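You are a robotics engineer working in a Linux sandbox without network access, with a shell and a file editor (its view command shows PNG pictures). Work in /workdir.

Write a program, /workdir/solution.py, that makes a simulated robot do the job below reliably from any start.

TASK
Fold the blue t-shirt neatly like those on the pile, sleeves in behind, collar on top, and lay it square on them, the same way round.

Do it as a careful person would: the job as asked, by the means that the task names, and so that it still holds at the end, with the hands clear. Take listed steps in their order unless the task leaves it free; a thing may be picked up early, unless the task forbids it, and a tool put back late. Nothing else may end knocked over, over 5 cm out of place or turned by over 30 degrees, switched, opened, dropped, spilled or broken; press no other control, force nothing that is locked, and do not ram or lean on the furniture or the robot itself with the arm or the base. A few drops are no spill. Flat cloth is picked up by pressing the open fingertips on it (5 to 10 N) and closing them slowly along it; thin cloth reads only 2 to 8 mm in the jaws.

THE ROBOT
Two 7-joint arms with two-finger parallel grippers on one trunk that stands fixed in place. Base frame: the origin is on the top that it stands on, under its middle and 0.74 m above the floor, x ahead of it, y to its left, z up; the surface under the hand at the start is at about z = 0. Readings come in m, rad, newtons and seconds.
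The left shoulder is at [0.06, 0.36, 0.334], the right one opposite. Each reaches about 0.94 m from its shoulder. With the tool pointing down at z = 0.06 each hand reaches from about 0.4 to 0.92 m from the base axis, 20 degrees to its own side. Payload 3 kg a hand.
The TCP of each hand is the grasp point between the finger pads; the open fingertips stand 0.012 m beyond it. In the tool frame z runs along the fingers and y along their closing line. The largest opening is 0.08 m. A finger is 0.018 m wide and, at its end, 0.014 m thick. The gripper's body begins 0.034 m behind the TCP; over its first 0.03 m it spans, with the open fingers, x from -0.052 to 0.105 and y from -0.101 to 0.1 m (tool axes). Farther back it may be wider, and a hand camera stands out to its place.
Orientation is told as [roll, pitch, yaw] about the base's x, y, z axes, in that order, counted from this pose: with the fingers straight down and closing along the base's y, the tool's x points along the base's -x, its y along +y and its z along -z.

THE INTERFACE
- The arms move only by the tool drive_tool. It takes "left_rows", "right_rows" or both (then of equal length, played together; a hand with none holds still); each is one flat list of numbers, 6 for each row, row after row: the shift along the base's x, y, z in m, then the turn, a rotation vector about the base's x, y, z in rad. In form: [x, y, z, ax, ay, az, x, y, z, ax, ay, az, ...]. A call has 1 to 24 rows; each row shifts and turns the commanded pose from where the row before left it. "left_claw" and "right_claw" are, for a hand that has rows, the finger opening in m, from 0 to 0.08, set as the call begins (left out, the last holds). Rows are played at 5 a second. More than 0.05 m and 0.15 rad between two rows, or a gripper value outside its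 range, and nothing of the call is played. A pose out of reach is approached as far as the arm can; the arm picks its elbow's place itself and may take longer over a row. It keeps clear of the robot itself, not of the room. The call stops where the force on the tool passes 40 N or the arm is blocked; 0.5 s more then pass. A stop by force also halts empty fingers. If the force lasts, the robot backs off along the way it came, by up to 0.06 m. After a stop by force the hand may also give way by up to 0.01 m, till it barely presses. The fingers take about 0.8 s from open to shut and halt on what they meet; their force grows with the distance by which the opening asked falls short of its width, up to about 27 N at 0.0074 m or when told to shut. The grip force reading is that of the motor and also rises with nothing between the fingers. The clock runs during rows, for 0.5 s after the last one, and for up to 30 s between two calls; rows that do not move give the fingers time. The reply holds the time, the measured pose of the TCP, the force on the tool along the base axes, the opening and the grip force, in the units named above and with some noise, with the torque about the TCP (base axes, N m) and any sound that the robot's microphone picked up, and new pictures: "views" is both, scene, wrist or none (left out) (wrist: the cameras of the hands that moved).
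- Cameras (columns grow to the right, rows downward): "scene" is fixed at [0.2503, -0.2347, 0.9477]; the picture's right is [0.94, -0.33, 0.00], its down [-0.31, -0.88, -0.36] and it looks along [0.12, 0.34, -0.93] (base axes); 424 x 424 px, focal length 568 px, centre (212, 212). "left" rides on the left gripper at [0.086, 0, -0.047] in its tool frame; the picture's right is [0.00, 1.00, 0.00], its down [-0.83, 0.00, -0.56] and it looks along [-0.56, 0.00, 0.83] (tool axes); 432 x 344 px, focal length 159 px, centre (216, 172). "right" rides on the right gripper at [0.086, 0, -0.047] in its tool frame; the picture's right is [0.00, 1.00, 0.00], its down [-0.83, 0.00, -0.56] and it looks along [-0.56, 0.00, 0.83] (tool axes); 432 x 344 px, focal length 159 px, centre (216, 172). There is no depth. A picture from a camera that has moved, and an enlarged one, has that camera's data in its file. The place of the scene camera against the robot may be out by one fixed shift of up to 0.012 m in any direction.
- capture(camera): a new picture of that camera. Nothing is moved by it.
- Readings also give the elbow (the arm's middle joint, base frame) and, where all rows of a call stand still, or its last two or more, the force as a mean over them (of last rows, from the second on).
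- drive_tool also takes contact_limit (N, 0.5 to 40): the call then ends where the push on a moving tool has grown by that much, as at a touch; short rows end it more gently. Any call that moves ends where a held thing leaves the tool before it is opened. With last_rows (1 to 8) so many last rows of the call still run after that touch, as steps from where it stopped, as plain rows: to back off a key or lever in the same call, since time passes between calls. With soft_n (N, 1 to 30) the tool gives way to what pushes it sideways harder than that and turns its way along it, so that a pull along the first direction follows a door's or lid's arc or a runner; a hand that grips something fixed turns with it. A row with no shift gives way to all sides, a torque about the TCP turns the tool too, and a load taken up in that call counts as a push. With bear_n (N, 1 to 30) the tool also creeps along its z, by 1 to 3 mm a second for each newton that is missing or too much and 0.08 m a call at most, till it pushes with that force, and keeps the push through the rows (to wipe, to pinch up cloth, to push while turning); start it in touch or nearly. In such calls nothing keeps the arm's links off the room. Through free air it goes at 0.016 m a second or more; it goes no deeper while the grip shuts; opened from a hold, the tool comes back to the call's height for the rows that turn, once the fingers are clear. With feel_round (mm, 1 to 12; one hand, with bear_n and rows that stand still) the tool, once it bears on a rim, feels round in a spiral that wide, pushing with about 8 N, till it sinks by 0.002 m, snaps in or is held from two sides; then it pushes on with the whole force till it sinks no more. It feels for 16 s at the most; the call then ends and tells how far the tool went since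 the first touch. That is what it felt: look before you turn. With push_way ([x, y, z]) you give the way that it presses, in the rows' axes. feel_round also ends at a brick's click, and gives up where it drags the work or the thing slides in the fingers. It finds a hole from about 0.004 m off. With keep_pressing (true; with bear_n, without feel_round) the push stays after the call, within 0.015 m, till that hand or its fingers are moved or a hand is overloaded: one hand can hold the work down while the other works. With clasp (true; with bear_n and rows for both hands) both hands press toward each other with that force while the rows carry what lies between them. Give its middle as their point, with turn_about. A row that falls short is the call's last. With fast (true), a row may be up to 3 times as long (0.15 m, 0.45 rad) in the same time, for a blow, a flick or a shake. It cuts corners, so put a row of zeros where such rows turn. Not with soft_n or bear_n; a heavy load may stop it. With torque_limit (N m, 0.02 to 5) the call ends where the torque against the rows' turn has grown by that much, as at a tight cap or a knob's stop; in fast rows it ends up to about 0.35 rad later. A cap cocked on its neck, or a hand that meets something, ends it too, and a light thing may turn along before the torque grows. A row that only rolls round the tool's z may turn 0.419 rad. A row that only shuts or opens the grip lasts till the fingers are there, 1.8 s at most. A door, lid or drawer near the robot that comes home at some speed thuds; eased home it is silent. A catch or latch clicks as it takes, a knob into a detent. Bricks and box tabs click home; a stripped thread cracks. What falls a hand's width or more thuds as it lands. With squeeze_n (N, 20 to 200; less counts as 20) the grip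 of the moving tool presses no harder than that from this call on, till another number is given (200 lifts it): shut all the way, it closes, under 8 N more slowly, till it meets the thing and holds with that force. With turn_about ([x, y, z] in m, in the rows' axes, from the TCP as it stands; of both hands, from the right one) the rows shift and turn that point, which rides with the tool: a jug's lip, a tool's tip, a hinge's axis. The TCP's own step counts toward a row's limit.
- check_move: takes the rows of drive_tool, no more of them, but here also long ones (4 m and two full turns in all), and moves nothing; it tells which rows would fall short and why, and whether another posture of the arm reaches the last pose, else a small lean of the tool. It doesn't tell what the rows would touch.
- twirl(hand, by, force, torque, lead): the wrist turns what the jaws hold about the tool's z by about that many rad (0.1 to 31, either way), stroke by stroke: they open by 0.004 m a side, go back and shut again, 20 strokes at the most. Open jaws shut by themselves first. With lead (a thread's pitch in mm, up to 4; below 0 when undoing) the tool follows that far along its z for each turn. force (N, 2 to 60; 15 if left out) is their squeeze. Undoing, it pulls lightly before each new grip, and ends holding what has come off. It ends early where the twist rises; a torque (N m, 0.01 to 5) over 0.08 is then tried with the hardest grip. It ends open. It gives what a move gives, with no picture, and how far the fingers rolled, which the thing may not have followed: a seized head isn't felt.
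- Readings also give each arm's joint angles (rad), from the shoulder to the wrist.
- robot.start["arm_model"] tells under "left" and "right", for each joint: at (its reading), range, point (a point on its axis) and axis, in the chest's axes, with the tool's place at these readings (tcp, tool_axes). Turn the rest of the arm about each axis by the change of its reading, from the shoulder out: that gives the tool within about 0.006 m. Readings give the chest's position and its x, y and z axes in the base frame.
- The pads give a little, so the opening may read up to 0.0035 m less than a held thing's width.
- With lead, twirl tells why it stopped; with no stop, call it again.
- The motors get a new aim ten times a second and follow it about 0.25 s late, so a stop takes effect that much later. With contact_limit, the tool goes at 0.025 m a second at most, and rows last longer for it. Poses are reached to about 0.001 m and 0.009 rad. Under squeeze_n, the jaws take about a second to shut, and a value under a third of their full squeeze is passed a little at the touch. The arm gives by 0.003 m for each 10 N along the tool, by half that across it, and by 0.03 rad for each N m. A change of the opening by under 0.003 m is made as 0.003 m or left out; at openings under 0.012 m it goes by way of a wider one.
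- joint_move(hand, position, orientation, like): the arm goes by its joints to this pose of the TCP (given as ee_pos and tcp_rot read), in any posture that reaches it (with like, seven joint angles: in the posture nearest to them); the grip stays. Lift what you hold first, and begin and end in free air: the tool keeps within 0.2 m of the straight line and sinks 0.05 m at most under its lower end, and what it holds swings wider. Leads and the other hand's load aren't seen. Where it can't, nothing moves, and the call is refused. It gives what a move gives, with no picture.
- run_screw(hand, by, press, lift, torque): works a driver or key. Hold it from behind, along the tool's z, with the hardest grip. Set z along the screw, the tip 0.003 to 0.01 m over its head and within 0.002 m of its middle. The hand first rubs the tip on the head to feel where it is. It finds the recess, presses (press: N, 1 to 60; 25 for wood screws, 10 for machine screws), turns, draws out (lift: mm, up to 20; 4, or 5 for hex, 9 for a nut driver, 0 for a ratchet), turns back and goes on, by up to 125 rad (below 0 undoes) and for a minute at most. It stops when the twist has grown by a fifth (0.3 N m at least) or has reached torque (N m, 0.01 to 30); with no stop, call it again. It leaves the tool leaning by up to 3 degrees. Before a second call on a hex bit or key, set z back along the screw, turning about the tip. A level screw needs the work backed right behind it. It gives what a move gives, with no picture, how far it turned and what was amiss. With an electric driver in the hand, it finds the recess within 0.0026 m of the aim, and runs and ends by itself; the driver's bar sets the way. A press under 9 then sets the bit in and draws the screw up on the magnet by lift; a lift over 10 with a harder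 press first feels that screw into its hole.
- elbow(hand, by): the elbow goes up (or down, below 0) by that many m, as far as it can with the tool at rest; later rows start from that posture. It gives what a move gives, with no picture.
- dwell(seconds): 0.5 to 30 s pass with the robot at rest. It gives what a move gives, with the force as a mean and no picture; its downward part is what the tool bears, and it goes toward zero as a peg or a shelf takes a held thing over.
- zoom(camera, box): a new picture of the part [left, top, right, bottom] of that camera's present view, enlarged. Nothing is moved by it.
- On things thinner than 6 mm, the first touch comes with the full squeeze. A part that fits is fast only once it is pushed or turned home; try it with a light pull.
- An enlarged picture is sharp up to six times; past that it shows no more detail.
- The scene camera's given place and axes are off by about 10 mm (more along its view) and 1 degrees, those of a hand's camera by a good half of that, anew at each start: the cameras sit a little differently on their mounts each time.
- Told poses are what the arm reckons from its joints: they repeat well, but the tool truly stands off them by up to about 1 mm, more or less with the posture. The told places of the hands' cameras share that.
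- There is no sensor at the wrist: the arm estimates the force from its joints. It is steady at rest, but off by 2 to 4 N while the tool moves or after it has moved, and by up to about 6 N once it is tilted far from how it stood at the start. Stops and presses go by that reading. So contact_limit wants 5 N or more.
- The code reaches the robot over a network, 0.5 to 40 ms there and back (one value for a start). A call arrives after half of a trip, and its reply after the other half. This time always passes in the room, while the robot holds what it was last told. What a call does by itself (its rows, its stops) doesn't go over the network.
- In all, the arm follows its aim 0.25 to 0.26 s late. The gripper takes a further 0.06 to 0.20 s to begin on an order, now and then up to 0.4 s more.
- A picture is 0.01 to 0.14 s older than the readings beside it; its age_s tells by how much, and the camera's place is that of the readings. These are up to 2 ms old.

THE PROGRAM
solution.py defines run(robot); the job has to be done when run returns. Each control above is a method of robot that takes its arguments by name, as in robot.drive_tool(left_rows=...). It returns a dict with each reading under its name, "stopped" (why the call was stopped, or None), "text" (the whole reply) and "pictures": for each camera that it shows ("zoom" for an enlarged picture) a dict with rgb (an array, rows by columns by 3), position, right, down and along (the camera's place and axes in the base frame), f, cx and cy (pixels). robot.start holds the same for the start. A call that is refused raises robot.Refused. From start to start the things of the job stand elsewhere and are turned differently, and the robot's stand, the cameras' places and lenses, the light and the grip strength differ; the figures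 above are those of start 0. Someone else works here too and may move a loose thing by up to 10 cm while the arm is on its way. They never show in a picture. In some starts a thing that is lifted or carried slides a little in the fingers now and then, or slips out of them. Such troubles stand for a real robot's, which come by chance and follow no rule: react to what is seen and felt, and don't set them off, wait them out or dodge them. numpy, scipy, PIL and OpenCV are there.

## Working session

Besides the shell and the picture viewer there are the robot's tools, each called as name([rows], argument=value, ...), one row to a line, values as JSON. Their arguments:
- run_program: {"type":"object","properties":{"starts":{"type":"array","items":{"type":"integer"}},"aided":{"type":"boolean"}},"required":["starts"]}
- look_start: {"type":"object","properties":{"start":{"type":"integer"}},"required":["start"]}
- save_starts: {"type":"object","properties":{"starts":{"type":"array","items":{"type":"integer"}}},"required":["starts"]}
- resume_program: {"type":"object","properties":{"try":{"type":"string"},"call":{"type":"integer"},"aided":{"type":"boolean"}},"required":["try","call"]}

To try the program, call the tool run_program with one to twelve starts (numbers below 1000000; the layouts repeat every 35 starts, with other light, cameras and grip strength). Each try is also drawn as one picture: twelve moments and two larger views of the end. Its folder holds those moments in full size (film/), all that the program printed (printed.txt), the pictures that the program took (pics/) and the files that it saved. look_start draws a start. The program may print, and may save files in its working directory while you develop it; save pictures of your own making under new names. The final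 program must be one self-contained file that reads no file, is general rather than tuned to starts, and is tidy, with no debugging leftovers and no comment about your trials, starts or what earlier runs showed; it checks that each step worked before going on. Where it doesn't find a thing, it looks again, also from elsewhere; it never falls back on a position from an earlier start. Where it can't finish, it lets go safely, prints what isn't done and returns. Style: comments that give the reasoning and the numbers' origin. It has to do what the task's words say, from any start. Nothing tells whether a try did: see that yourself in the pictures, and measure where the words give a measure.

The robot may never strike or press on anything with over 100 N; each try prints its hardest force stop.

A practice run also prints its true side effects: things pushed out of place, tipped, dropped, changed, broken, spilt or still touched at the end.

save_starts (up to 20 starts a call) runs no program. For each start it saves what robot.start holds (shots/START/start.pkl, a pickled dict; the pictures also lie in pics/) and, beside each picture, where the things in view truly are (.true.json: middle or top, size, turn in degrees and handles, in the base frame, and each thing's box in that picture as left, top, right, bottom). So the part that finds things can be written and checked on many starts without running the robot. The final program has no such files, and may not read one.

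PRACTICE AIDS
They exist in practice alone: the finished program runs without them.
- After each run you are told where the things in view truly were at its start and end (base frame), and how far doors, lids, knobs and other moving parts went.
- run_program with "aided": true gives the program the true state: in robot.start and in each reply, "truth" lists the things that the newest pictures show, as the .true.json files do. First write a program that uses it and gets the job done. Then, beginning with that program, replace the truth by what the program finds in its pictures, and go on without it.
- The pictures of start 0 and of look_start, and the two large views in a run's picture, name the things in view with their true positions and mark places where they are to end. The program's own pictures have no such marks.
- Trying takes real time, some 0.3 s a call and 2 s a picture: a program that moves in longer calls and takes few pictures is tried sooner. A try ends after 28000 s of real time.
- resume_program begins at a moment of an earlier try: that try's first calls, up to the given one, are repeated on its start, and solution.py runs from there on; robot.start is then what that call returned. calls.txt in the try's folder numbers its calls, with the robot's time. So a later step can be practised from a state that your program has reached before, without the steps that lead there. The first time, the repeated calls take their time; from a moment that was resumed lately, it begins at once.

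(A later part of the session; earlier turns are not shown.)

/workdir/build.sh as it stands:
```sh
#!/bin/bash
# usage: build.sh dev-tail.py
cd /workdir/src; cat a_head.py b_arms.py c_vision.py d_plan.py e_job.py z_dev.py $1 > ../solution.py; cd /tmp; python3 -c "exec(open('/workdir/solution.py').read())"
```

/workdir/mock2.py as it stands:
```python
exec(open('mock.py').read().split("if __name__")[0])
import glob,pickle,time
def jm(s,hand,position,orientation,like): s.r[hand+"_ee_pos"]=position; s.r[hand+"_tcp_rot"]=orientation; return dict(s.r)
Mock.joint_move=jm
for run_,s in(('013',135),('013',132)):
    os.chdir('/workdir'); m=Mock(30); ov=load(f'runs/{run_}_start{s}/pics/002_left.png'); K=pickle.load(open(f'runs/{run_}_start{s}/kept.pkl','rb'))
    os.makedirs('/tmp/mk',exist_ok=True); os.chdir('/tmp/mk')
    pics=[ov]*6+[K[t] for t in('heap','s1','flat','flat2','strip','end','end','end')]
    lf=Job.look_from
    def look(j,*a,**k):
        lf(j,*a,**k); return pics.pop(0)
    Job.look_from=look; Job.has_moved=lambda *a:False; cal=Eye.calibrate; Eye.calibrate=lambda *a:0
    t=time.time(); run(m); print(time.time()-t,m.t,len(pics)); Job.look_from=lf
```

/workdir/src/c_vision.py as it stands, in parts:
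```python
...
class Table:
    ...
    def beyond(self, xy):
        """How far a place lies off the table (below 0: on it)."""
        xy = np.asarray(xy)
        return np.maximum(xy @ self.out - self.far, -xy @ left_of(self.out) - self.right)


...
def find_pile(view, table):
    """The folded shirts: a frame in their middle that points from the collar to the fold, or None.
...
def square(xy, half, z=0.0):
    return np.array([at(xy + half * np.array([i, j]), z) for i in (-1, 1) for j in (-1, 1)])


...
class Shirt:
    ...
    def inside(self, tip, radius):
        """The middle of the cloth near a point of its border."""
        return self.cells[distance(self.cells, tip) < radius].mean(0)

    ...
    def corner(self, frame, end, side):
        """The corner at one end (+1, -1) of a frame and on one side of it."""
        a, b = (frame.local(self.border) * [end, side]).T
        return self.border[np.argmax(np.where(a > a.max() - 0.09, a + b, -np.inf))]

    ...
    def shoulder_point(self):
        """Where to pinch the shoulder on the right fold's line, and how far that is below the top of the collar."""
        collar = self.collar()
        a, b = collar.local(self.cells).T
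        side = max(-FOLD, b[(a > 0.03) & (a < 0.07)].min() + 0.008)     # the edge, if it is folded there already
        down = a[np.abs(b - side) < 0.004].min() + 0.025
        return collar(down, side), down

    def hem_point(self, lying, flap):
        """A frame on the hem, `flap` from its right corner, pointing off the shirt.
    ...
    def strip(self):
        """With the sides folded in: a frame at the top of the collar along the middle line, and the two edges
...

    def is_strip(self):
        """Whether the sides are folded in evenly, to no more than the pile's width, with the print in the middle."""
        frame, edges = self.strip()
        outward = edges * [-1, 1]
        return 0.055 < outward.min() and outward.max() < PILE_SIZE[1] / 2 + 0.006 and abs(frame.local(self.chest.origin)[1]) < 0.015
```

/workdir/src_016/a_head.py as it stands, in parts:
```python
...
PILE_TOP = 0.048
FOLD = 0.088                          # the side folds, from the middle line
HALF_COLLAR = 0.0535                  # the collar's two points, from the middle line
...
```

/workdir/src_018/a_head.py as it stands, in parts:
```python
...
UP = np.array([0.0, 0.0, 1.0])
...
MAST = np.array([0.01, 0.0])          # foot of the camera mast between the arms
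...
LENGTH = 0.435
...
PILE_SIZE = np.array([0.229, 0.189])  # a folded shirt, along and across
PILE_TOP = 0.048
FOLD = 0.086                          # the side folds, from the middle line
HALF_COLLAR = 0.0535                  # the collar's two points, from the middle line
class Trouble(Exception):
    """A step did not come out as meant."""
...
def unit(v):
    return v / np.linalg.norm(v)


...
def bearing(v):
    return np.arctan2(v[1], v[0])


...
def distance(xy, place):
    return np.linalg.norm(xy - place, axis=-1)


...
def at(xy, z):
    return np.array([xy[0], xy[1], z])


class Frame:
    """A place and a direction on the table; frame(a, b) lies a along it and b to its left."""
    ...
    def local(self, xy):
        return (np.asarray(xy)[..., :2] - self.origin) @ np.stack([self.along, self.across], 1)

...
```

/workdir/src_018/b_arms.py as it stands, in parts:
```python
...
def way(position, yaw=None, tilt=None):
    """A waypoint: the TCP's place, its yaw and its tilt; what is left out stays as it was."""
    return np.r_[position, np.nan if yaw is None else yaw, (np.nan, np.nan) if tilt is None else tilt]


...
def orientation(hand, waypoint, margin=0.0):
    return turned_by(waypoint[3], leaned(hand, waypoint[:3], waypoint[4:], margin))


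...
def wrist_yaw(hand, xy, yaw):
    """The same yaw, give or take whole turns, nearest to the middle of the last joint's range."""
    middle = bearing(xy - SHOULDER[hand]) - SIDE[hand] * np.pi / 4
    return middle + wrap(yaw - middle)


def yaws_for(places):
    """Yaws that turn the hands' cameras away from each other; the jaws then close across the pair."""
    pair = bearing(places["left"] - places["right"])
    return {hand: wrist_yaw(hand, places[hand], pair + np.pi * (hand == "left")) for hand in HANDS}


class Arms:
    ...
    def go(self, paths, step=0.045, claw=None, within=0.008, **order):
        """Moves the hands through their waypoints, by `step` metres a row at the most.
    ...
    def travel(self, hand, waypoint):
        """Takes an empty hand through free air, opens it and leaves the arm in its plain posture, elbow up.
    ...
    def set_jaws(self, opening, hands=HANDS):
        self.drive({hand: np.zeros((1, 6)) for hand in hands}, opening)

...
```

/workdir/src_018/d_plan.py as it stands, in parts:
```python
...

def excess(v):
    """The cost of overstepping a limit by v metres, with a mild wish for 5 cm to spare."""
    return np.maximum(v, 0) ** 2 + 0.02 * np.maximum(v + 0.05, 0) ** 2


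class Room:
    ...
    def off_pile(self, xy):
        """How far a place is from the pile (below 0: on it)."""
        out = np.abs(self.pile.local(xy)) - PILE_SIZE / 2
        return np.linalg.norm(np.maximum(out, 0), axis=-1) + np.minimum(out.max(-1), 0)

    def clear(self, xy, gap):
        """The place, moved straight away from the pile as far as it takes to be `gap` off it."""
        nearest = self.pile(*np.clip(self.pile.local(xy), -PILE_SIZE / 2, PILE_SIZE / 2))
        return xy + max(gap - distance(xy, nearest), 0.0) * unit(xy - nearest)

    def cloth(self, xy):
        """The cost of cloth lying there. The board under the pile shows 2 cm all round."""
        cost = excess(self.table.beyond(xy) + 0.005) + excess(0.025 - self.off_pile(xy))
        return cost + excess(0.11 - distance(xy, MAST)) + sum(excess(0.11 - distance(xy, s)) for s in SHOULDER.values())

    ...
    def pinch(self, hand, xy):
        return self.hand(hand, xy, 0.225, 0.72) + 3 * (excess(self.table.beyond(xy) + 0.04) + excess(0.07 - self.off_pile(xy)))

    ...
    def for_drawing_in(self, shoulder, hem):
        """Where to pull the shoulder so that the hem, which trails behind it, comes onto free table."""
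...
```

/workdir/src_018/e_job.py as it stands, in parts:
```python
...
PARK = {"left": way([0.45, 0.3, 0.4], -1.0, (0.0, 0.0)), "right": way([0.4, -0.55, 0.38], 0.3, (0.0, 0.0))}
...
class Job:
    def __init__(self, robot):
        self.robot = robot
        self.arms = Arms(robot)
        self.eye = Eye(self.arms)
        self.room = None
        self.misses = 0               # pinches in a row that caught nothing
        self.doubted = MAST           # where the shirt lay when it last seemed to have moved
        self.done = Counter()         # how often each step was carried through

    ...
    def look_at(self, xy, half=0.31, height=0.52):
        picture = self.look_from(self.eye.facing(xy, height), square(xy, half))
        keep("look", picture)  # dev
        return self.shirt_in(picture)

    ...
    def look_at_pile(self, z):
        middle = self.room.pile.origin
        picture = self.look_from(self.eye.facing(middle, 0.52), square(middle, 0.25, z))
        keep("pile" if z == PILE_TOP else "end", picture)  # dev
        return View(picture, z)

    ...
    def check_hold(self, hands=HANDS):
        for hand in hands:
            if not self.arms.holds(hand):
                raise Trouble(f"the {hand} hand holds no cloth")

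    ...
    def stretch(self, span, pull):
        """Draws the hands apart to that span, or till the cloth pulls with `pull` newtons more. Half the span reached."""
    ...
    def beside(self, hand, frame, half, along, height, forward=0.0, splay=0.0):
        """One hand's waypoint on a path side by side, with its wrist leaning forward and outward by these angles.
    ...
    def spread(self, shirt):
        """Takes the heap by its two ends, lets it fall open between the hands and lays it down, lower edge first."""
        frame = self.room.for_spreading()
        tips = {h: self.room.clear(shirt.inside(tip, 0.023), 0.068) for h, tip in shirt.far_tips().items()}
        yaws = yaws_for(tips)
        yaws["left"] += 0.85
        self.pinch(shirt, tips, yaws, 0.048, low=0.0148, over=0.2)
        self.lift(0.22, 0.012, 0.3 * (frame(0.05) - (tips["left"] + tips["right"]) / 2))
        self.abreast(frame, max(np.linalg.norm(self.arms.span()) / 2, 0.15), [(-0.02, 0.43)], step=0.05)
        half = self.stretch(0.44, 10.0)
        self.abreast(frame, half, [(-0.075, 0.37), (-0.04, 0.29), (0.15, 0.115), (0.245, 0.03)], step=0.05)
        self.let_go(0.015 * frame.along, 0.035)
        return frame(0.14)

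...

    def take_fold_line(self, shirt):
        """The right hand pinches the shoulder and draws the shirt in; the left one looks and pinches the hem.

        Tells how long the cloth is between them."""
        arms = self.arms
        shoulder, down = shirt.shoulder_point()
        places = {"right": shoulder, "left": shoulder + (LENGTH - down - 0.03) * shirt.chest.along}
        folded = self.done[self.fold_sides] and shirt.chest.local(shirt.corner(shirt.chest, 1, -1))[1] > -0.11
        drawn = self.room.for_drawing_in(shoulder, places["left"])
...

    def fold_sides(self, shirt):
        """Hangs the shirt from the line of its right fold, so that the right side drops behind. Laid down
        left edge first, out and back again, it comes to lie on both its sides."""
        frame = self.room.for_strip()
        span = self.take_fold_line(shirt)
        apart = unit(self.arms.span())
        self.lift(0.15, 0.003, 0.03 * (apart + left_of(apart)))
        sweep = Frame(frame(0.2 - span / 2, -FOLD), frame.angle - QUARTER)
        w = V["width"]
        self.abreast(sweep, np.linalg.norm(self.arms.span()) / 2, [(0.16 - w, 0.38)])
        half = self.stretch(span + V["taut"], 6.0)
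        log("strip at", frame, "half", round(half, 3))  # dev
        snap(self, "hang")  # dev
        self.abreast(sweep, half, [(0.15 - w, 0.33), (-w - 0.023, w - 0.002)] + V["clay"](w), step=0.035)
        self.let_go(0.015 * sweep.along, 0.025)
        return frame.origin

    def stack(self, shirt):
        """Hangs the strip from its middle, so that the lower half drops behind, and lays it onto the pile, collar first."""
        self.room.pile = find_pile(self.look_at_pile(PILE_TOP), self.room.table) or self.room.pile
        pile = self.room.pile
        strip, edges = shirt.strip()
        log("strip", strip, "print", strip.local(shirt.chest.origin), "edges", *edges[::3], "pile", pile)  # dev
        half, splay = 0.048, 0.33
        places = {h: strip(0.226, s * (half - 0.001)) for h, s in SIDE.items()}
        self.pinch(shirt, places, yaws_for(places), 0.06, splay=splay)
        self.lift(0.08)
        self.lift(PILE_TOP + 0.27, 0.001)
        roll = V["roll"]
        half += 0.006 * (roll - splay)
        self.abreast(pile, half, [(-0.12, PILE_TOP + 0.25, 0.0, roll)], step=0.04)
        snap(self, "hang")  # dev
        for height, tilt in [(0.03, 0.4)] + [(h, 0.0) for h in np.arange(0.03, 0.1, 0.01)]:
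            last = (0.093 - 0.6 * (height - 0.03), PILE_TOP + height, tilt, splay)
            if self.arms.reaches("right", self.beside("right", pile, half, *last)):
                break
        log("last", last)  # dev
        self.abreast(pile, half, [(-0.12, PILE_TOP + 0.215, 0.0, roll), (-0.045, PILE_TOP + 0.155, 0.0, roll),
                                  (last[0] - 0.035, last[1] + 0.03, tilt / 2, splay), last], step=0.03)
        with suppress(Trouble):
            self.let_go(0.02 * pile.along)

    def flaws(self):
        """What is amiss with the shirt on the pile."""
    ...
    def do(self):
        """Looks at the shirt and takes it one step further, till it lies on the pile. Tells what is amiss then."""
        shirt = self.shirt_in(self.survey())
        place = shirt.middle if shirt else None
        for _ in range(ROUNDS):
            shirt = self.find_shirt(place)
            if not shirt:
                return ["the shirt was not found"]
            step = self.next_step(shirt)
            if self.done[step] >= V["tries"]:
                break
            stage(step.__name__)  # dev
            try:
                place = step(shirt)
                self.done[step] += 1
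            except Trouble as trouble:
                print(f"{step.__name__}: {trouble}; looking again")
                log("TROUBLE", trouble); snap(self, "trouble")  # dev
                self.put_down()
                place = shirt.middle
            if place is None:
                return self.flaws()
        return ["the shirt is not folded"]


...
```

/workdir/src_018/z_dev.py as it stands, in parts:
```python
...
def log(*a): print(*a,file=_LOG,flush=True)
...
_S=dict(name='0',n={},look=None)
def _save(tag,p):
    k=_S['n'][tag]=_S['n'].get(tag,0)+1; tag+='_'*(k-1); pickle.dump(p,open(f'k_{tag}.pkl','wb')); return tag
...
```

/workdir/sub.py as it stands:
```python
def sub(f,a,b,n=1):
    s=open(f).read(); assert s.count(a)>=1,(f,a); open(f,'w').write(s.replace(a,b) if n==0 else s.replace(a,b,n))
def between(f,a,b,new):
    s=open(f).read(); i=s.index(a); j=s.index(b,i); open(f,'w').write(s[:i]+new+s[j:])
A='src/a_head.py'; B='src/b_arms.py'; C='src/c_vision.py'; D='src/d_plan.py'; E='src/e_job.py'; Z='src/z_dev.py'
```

View /tmp/a.png

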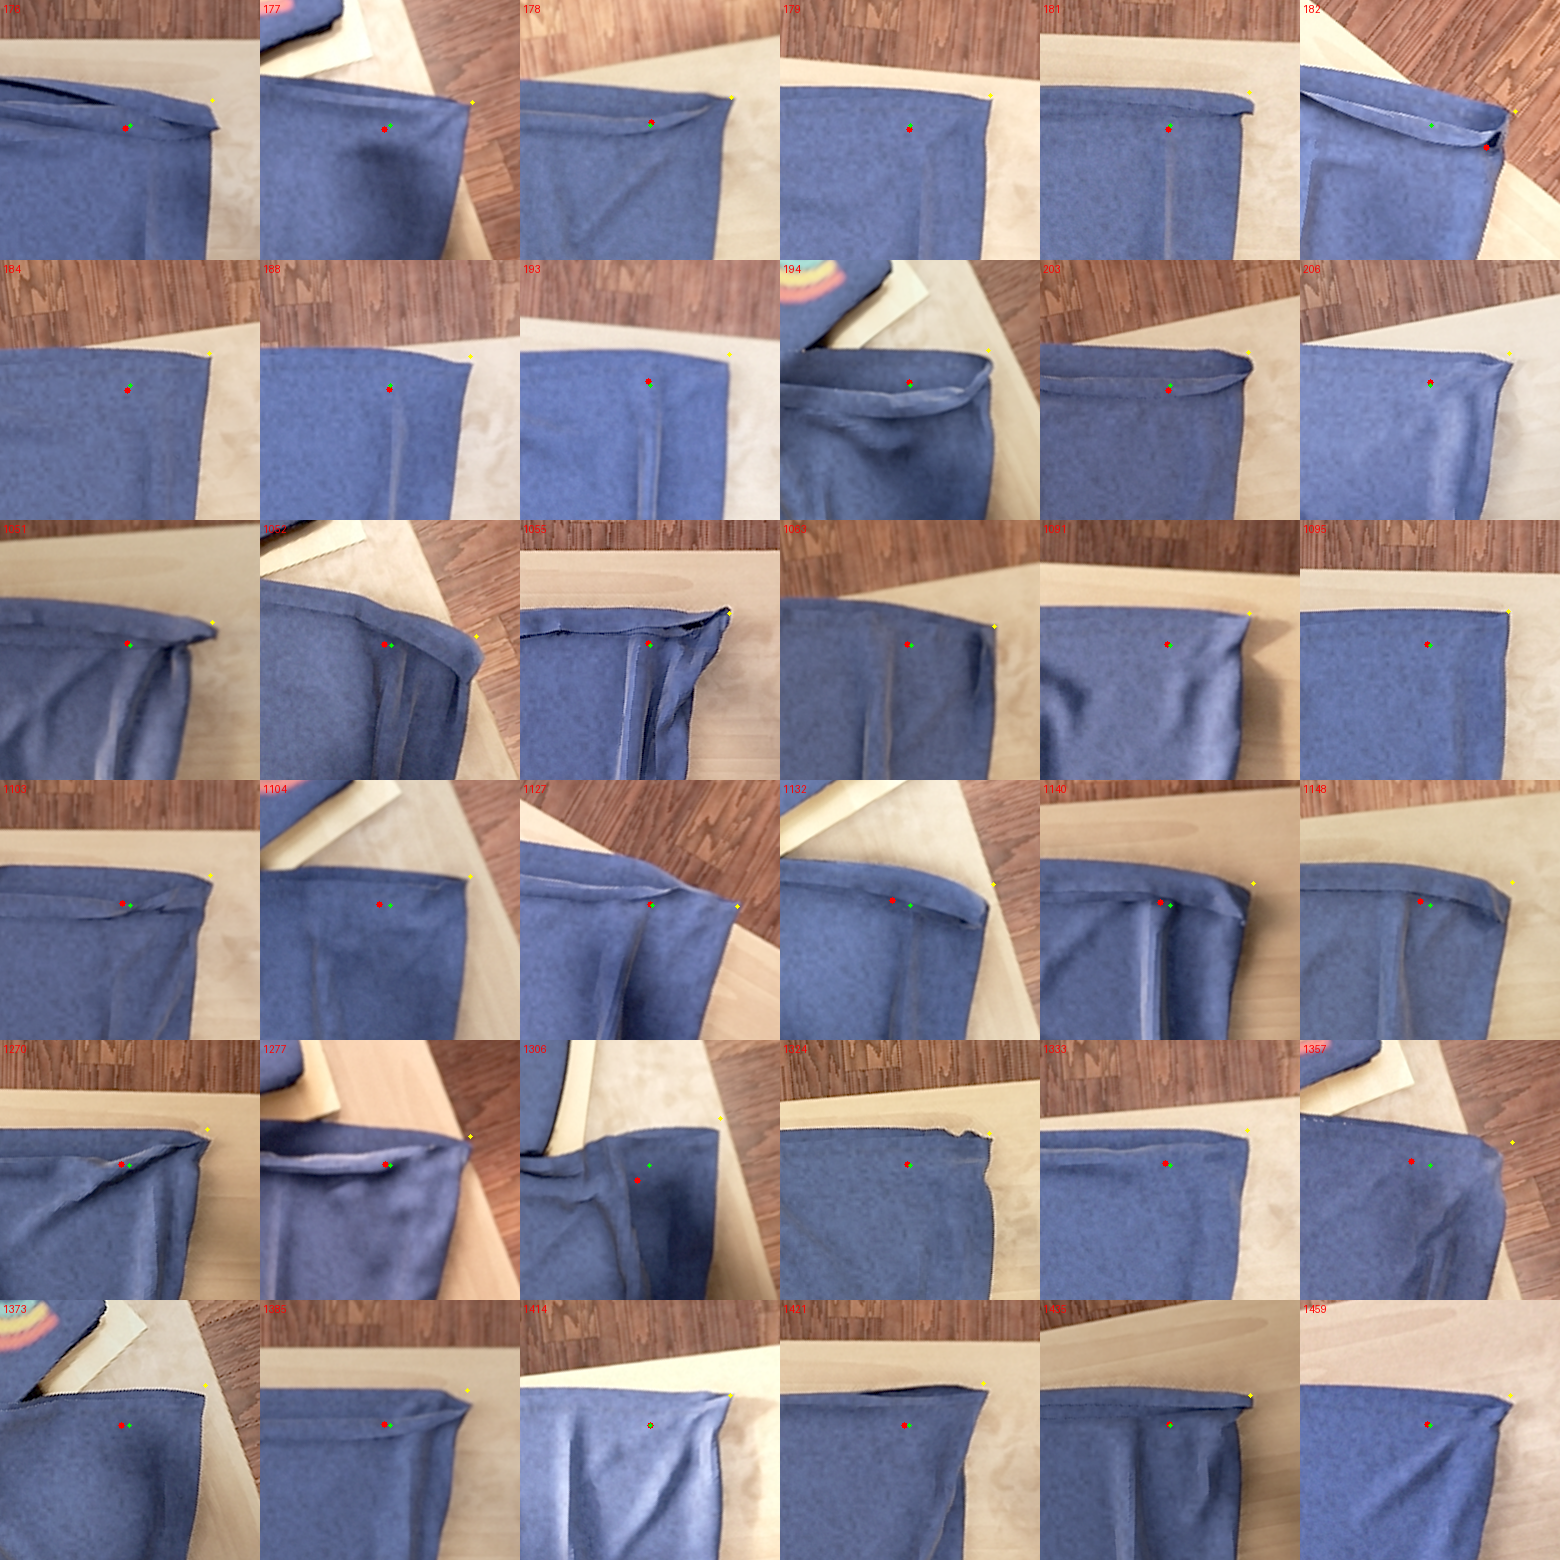

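```bash
cd /workdir; cat ev.py | head -40; for r in 017 018; do python3 ev.py $r | cut -c1-112 > /tmp/ev_$r.txt; for d in runs/${r}_start*; do s=${d##*start}; echo "$(grep "^ *$s " /tmp/ev_$r.txt | cut -c1-9,26-112) $(grep '^last' $d/log.txt | sed 's/np.float64//g' | cut -c1-60) $(grep -o 'pile (.*' $d/log.txt | tail -1)"; done; done | cut -c1-200
```

```text
"""ev.py RUN : end measures (mm) in the pile's frame"""
exec(open('v.py').read().split("if __name__")[0])
exec(open('src/e_job.py').read().split('def run(')[0])
run=sys.argv[1]; rows=[]
print('start lay | strip w  print coll | pic: L   W  left right fold coll | Wfold Wcoll | print a  b ang | true: mid a b z top  neck a b | rect')
for d in sorted(glob.glob(f'runs/{run}_start*'),key=lambda d:int(d.split('start')[1])):
    s=d.split('start')[1]; K=kept(run,s)
    if 'end' not in K: print(s,'no end'); continue
    P=Frame(*K['pile']); j=Job.__new__(Job); j.room=Room(type('T',(),dict(beyond=lambda s,x:np.zeros(np.shape(x)[:-1])))(),P)
    sh=j.shirt_in(K['strip']); f,e=sh.strip()
    v=View(K['end'],.058); top=Shirt(v,blobs(opened(v.cloth&(j.room.off_pile(GRID)<.1),.003),.02)[0])
    a,b=P.local(top.cells).T; m=lambda x:int(round(1000*x))
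    w=lambda lo,hi:np.ptp(b[(a>lo)&(a<hi)])+CELL
    pa,pb=P.local(top.chest.origin) if top.chest else (9,9)
    row=[m(np.median(np.diff(e)[:9])),m(f.local(sh.chest.origin)[1]),m(f.local(sh.collar().origin)[1]),m(np.ptp(a)+CELL),m(np.ptp(b)+CELL),m(b.max()),m(b.min()),m(a.max()),m(a.min()),m(w(.07,.09)),m(w(-.085,-.05)),m(pa),m(pb),int(np.degrees(wrap(top.chest.angle-P.angle))) if top.chest else 99]
    t=''
    if 'truth' in K:
        T={}
        for x in K['truth']: T.setdefault(x['name'],x)
        S=T['blue t-shirt']; L=json.load(open('layouts.json'))[str(int(s)%35)]['pile']; Q=Frame(L[:2],L[2])
        if 'folded blue t-shirt' in T and T['folded blue t-shirt']['centre'][2]>.03: Q=Frame(T['folded blue t-shirt']['centre'][:2],np.radians(T['folded blue t-shirt']['yaw']-90))
        row+=[*map(m,Q.local(S['centre'])),m(S['centre'][2]),m(S['top_z']),*map(m,Q.local(S['neck']))]
        t=' '.join(f'({m(x)},{m(y)})' for x,y in Q.local(np.array(S['corners'])))+f" est({m(Q.local(P.origin)[0])},{m(Q.local(P.origin)[1])},{np.degrees(P.angle-Q.angle):.0f})"
    rows.append(row)
    fmt=lambda r:' '.join(f'{x:4.0f}'+(' |' if k in(2,8,10,13) else '') for k,x in enumerate(r))
    print(f'{s:>5} {int(s)%35:2d} |',fmt(row),t)
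print(' mean    |',fmt(np.mean(rows,0))); print(' sd      |',fmt(np.std(rows,0)))
 1051  1  |  229  179   93  -85  122 -105 |  161  173 |    5    6   -3 |   10    3   66   95  -9 last (0.093, 0.078, 0.4) pile (0.377, 0.315) at 27 deg
 1052  2  |  221  203  107  -95  116 -103 |  173  199 |   25    0  -17 |    3    4   64   95  -9 last (0.093, 0.078, 0.4) pile (0.547, 0.200) at -50 deg
 1055  5  |  230  220  118 -100  118 -110 |  186  210 |    6   -4   -5 |   10    6   63   88  -9 last (0.093, 0.078, 0.4) pile (0.470, 0.318) at 0 deg
 1063 13  |  220  208  105 -101  111 -107 |  165  208 |   11   -1   -9 |   -1   -1   62   87  -9 last (0.093, 0.078, 0.4) pile (0.311, 0.308) at 16 deg
 1091  6  |  230  189   89  -98  111 -117 |  164  185 |    5    0   -1 |   -3   -2   64   85 -11 last (0.093, 0.078, 0.4) pile (0.376, 0.334) at -11 deg
 1095 10  |  229  184   93  -89  118 -109 |  166  179 |   12    3   -1 |    7    1   63   85  -9 last (0.093, 0.078, 0.4) pile (0.420, 0.310) at 11 deg
 1103 18  |  230  200   92 -105  126 -102 |  163  195 |   19   -7   -1 |   13   -2   63   89  -9 last ((0.087), (0.088), 0.0) pile (0.393, 0.465) at 16 deg
 1104 19  |  232  177   91  -85  116 -114 |  167  177 |    7  -12   -7 |    4    4   61   84 -10 last (0.093, 0.078, 0.4) pile (0.578, 0.202) at -34 deg
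 1127  7  |  229  197  107  -88  116 -111 |  169  196 |   14   -3   -8 |    4    4   63   88  -9 last (0.093, 0.078, 0.4) pile (0.381, 0.146) at 11 deg
 1132 12  |  228  176   87  -87  119 -107 |  165  176 |   11   -1    0 |   13    2   68   98  -9 last (0.093, 0.078, 0.4) pile (0.595, 0.250) at -31 deg
 1140 20  |  224  220  107 -111  115 -106 |  166  213 |   14    1   -6 |    1   -3   62   87 -10 last (0.093, 0.078, 0.4) pile (0.400, 0.315) at 9 deg
 1148 28  |  225  197   93 -102  113 -110 |  171  182 |   10  -12  -12 |    4   -2   64   85  -9 last (0.093, 0.078, 0.4) pile (0.370, 0.412) at -25 deg
 1270 10  |  229  188   94  -92  121 -106 |  170  188 |   10    6   -1 |    8   -1   62   85 -10 last (0.093, 0.078, 0.4, 0.33) pile (0.421, 0.329) at 10 deg
 1277 17  |  225  187   94  -91  113 -110 |  165  186 |    6    3    0 |    1    0   63   85 -10 last (0.093, 0.078, 0.4, 0.33) pile (0.497, 0.229) at -47 deg
 1306 11  |  224  187   95  -90  115 -107 |  181  184 |   11   -4   -7 |    6    0   63   87 -10 last (0.093, 0.078, 0.4, 0.33) pile (0.511, 0.265) at -69 deg
 1324 29  |  225  176   87  -87  119 -103 |  166  176 |   24    3   -4 |   11   -2   63   85  -9 last (0.093, 0.078, 0.4, 0.33) pile (0.383, 0.330) at 31 deg
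 1333  3  |  227  177   88  -87  116 -108 |  170  177 |   11   -1   -1 |    7   -1   64   89 -10 last (0.093, 0.078, 0.4, 0.33) pile (0.405, 0.350) at 3 deg
 1357 27  |  226  207  112  -93  117 -107 |  192  203 |   19  -25   -5 |    7    6   61   85  -9 last (0.093, 0.078, 0.4, 0.33) pile (0.535, 0.187) at -44 deg
 1373  8  |  231  210  108 -100  113 -115 |  175  210 |   14   -7   -1 |    2    3   60   81 -10 last (0.093, 0.078, 0.4, 0.33) pile (0.538, 0.246) at -21 deg
 1385 20  |  228  197  100  -96  117 -109 |  165  197 |   10   -1   -4 |    5    1   63   85 -10 last (0.093, 0.078, 0.4, 0.33) pile (0.399, 0.317) at 9 deg
 1414 14  |  226  182   94  -86  116 -109 |  164  182 |   13    9   -5 |    3    3   63   84  -9 last (0.093, 0.078, 0.4, 0.33) pile (0.379, 0.397) at -3 deg
 1421 21  |  230  179   91  -86  130  -98 |  163  179 |   20    6   -1 |   17    3   65   88  -9 last (0.093, 0.078, 0.4, 0.33) pile (0.385, 0.428) at 24 deg
 1435  0  |  228  181   92  -87  116 -110 |  163  180 |    9   11   -3 |    4    2   66   91 -10 last (0.093, 0.078, 0.4, 0.33) pile (0.377, 0.271) at 8 deg
 1459 24  |  227  188   90  -96  116 -109 |  176  188 |    8   -6   -2 |    8   -3   64   87  -9 last (0.093, 0.078, 0.4, 0.33) pile (0.398, 0.238) at 13 deg
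```

```bash
cd /workdir; cat > e_tmp.py <<'EOF'
from sub import *
sub(A,'FOLD = 0.086 ','FOLD = 0.088 ')
between(C,'    def is_strip(self):','\n\n\n' if False else '        frame, edges = self.strip()\n        outward','''    def is_strip(self):
        """Whether the sides are folded in evenly, to the pile's width or a little less, with the print about in the middle."""
''')
sub(C,'''        return 0.055 < outward.min() and outward.max() < PILE_SIZE[1] / 2 + 0.006 and abs(frame.local(self.chest.origin)[1]) < 0.015''',
'''        return (0.055 < outward.min() and 0.072 < np.median(outward) and outward.max() < PILE_SIZE[1] / 2 + 0.008
                and abs(frame.local(self.chest.origin)[1]) < 0.03)''')
sub(D,'''    def cloth(self, xy):''','''    def is_free(self, xy):
        """Whether open fingers have bare table under them there."""
        return self.off_pile(xy) > FINGER_ROOM and self.table.beyond(xy) < -0.03

    def cloth(self, xy):''')
between(D,'    def clear(self','    def is_free','''    def clear(self, xy):
        """The place, moved straight away from the pile as far as it takes to keep the fingers off its board."""
        nearest = self.pile(*np.clip(self.pile.local(xy), -PILE_SIZE / 2, PILE_SIZE / 2))
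        return xy + max(FINGER_ROOM - distance(xy, nearest), 0.0) * unit(xy - nearest)

''')
sub(D,'def excess(v):','''FINGER_ROOM = 0.068                   # from the pile: 0.02 m of board, 0.04 m of open finger, and the error of sight


def excess(v):''')
sub(D,'excess(0.07 - self.off_pile(xy))','excess(FINGER_ROOM + 0.007 - self.off_pile(xy))')
sub(E,'self.room.clear(shirt.inside(tip, 0.023), 0.068)','self.room.clear(shirt.inside(tip, 0.023))')
sub(E,'self.doubted = MAST           #','self.doubted = np.inf         #')
sub(E,'square(middle, 0.25, z)','square(middle, 0.27, z)')
between(E,'    def take_fold_line(','    def fold_sides(','''    def draw_in(self, hem):
        """The right hand pulls the shoulder so that this point of the hem comes onto free table. The line between them."""
        arms = self.arms
        shoulder = arms.position["right"][:2]
        drawn = self.room.for_drawing_in(shoulder, hem)
        line = Frame(drawn, bearing(hem - drawn))
        arms.go({"right": [way(at(shoulder + 0.3 * (drawn - shoulder), max(arms.position["right"][2], 0.035)), tilt=(0.0, 0.0)),
                           way(at(drawn, 0.045), wrist_yaw("right", drawn, line.angle))]}, step=0.03, within=0.06)
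        return line

    def take_hem(self, line, flap, inset, least):
        """The left hand looks at the hem and pinches it, `flap` from its right corner and `inset` from its edge."""
        arms = self.arms
        for draws_left in (2, 1, 0):
            self.check_hold(["right"])
            shirt = self.look_at(line(0.33), 0.19, 0.42)
            if not shirt:
                raise Trouble("the hem does not show")
            place = shirt.hem_point(line, flap)(-inset)
            log("span", round(distance(place, arms.position["right"][:2]), 3), "flap", flap, "off", self.room.off_pile(place).round(3), self.room.table.beyond(place).round(3))  # dev
            if self.room.is_free(place) or not draws_left:
                break
            line = self.draw_in(place)
        places = {"left": self.room.clear(place), "right": arms.position["right"][:2]}
        self.pinch(shirt, {"left": places["left"]}, yaws_for(places), 0.05, low=0.0135)
        if arms.opening["left"] < least:
            raise Trouble("only one layer of the hem is caught")
        arms.go({"left": [way(at(places["left"], 0.05))]})
        self.check_hold()

    def take_fold_line(self, shirt):
        """The right hand pinches the shoulder and draws the shirt in, then the left one pinches the hem.

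        Tells how long the cloth is between them."""
        arms = self.arms
        shoulder, down = shirt.shoulder_point()
        places = {"right": shoulder, "left": shoulder + (LENGTH - down - 0.03) * shirt.chest.along}
        folded = self.done[self.fold_sides] and shirt.chest.local(shirt.corner(shirt.chest, 1, -1))[1] > -0.11
        flap = 0.008 if folded else V["flap"]
        arms.travel("left", PARK["left"])
        self.pinch(shirt, {"right": shoulder}, yaws_for(places), 0.04)
        line = self.draw_in(places["left"])
        for inset, least in ((0.035, 0.0026), (0.05, 0.0026), (0.06, 0.0)):
            with suppress(Trouble):
                self.take_hem(Frame(arms.position["right"][:2], line.angle), flap, inset, least)
                return LENGTH - down - inset
            log("TROUBLE hem")  # dev
            arms.set_jaws(0.05, ["left"])
            arms.go({"left": [way(at(arms.position["left"][:2], 0.3))]}, within=0.1)
        raise Trouble("the hem could not be pinched")

''')
sub(E,'''        self.room.pile = find_pile(self.look_at_pile(PILE_TOP), self.room.table) or self.room.pile
        pile = self.room.pile
        strip''','''        pile = self.room.pile
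        strip''')
sub(E,'''                return self.flaws()
''','''                return self.flaws()
            self.room.pile = find_pile(self.look_at_pile(PILE_TOP), self.room.table) or self.room.pile
''')
sub(E,'''        log("last", last)  # dev
''','''        # The cloth leaves the hand at the fingertips, and these point further ahead where the arm is at full stretch.
        ahead = orientation("right", self.beside("right", pile, half, *last)).apply(-UP)[:2] @ pile.along
        last = (last[0] - 0.013 * ahead, *last[1:])
        log("last", last, ahead)  # dev
''')
sub(E,'last = (0.093 - 0.6','last = (0.088 - 0.6')
EOF
python3 e_tmp.py; cat > src/x12.py <<'EOF'
LOW=lambda w:[(0.025-w,0.115,0.15),(-0.11,0.065,0.4),(-0.07,0.045,0.4),(0.0,0.033,0.3)]
V=dict(hem=(0.007,0.012,0.033,0.152),hemyaw=0.785,flap=0.078,width=0.175,taut=0.01,clay=LOW,tries=3,roll=0.7)
EOF
./build.sh x12.py; sed -i "s/pics=\[ov\]\*6+\[K\[t\] for t in('heap','s1','flat','flat2','strip','end','end','end')\]/pics=[ov]*6+[ov if t=='ov' else K[t] for t in('heap','ov','s1','ov','flat','flat2','ov','strip','end','end','end')]/" mock2.py; : > /tmp/mk/log.txt; : > /tmp/log.txt; python3 mock2.py | grep -v "^\[" | cut -c1-200; cat /tmp/log.txt /tmp/mk/log.txt | grep -v "^\[\|^joint" | cut -c1-160; grep -n "is_strip" -A6 src/c_vision.py | tail -9; cat src/z_dev.py | sed -n 10,22p
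```

```text
The shirt lies folded on the pile.
3.8744778633117676 85.80000000000007 1
Not done: it sticks out over the pile by 0.033 m; it lies off the pile's middle; it lies askew
3.9258227348327637 84.70000000000006 1
pile (0.432, 0.269) at -2 deg (0.432, 0.269) at -2 deg table 0.6120000000000003 0.0 5
STAGE spread
STAGE lay_flat
hem (0.356, -0.450) at 8 deg 0.3108504463564432 flat (0.180, -0.030) at -10 deg
STAGE fold_sides
span 0.359 flap 0.078 off 0.356 -0.076
strip at (0.370, -0.100) at 45 deg half 0.184
STAGE stack
strip (0.236, -0.284) at 49 deg print [ 0.121 -0.001] edges [-0.093  0.086] [-0.087  0.087] [-0.085  0.086] [-0.084  0.086] [-0.084  0.086] [-0.084  0.083] pile
last (np.float64(0.09297006665984497), 0.078, 0.4, 0.33) -0.38231281998807576
end out 0.015 print 0.015 0.013 -1.0
pile (0.527, 0.182) at -39 deg (0.527, 0.182) at -39 deg table 0.4120000000000001 -45.0 5
STAGE spread
STAGE lay_flat
hem (0.274, -0.126) at 26 deg 0.29695117443781904 flat (0.180, -0.010) at 20 deg
STAGE fold_sides
span 0.38 flap 0.078 off 0.087 -0.056
strip at (0.310, -0.080) at 50 deg half 0.188
STAGE stack
strip (0.189, -0.273) at 60 deg print [0.114 0.003] edges [-0.092  0.084] [-0.083  0.085] [-0.084  0.084] [-0.083  0.085] [-0.082  0.086] [-0.085  0.085] pile (
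last (np.float64(0.09297006665984497), 0.078, 0.4, 0.33) -0.3823128199880757
end out 0.033 print 0.002 0.027 -12.0
307:    def is_strip(self):
308-        """Whether the sides are folded in evenly, to the pile's width or a little less, with the print about in the middle."""
309-        frame, edges = self.strip()
310-        outward = edges * [-1, 1]
311-        return (0.055 < outward.min() and 0.072 < np.median(outward) and outward.max() < PILE_SIZE[1] / 2 + 0.008
312-                and abs(frame.local(self.chest.origin)[1]) < 0.03)
313-
    log(f"[{time.time()-_T0:5.0f} {r['clock']:5.1f}]",(r['stopped'] or '')[:60],*[f"| {h[0]} {arms.position[h]} y{np.degrees(arms.yaw[h]):.0f} F{arms.force[h].round(1)} o{arms.opening[h]*1000:.1f}" for h in HANDS],*[f"# {np.round(r[h+'_joint angles'],1)} s{(np.array(r[h+'_elbow'])[:2]-SHOULDER[h])@left_of(unit(arms.position[h][:2]-SHOULDER[h])):.2f}" for h in HANDS])
    if 'short' in r['text']: log('   TEXT',[l.replace('out of reach, approached as far as the arm can','') for l in r['text'].split('\n') if 'short' in l])
_S=dict(name='0',n={},look=None)
def _save(tag,p):
    k=_S['n'][tag]=_S['n'].get(tag,0)+1; tag+='_'*(k-1); pickle.dump(p,open(f'k_{tag}.pkl','wb')); return tag
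def keep(tag,p):
    if tag=='look':
        _S['look']=p
        if _S['name']=='3' and _S.get('pinched')==1: _S['tag']=_save('flat2',p)
    else: _save(tag if tag in('pile','end') else _S['name']+tag,p)
def stage(name):
    _S['name'],t=dict(spread=('1','heap'),lay_flat=('2','s1'),fold_sides=('3','flat'),stack=('4','strip'),unstack=('5','packet'))[name]
    _S['tag']=_save(t,_S['look']); _S['pinched']=0; log('STAGE',name)
```

```bash
cd /workdir; cat > e_tmp.py <<'EOF'
from sub import *
sub(Z,"        if _S['name']=='3' and _S.get('pinched')==1: _S['tag']=_save('flat2',p)\n","")
sub(E,'''            if not shirt:
                raise Trouble("the hem does not show")
            place =''','''            _S["tag"] = _save("flat2", _S["look"])  # dev
            if not shirt:
                raise Trouble("the hem does not show")
            place =''')
EOF
python3 e_tmp.py; ./build.sh x12.py; python3 mock2.py | grep -v "^\[" | cut -c1-200
```

```text
The shirt lies folded on the pile.
3.9184842109680176 85.80000000000007 1
Not done: it sticks out over the pile by 0.033 m; it lies off the pile's middle; it lies askew
3.9931845664978027 84.70000000000006 1
```

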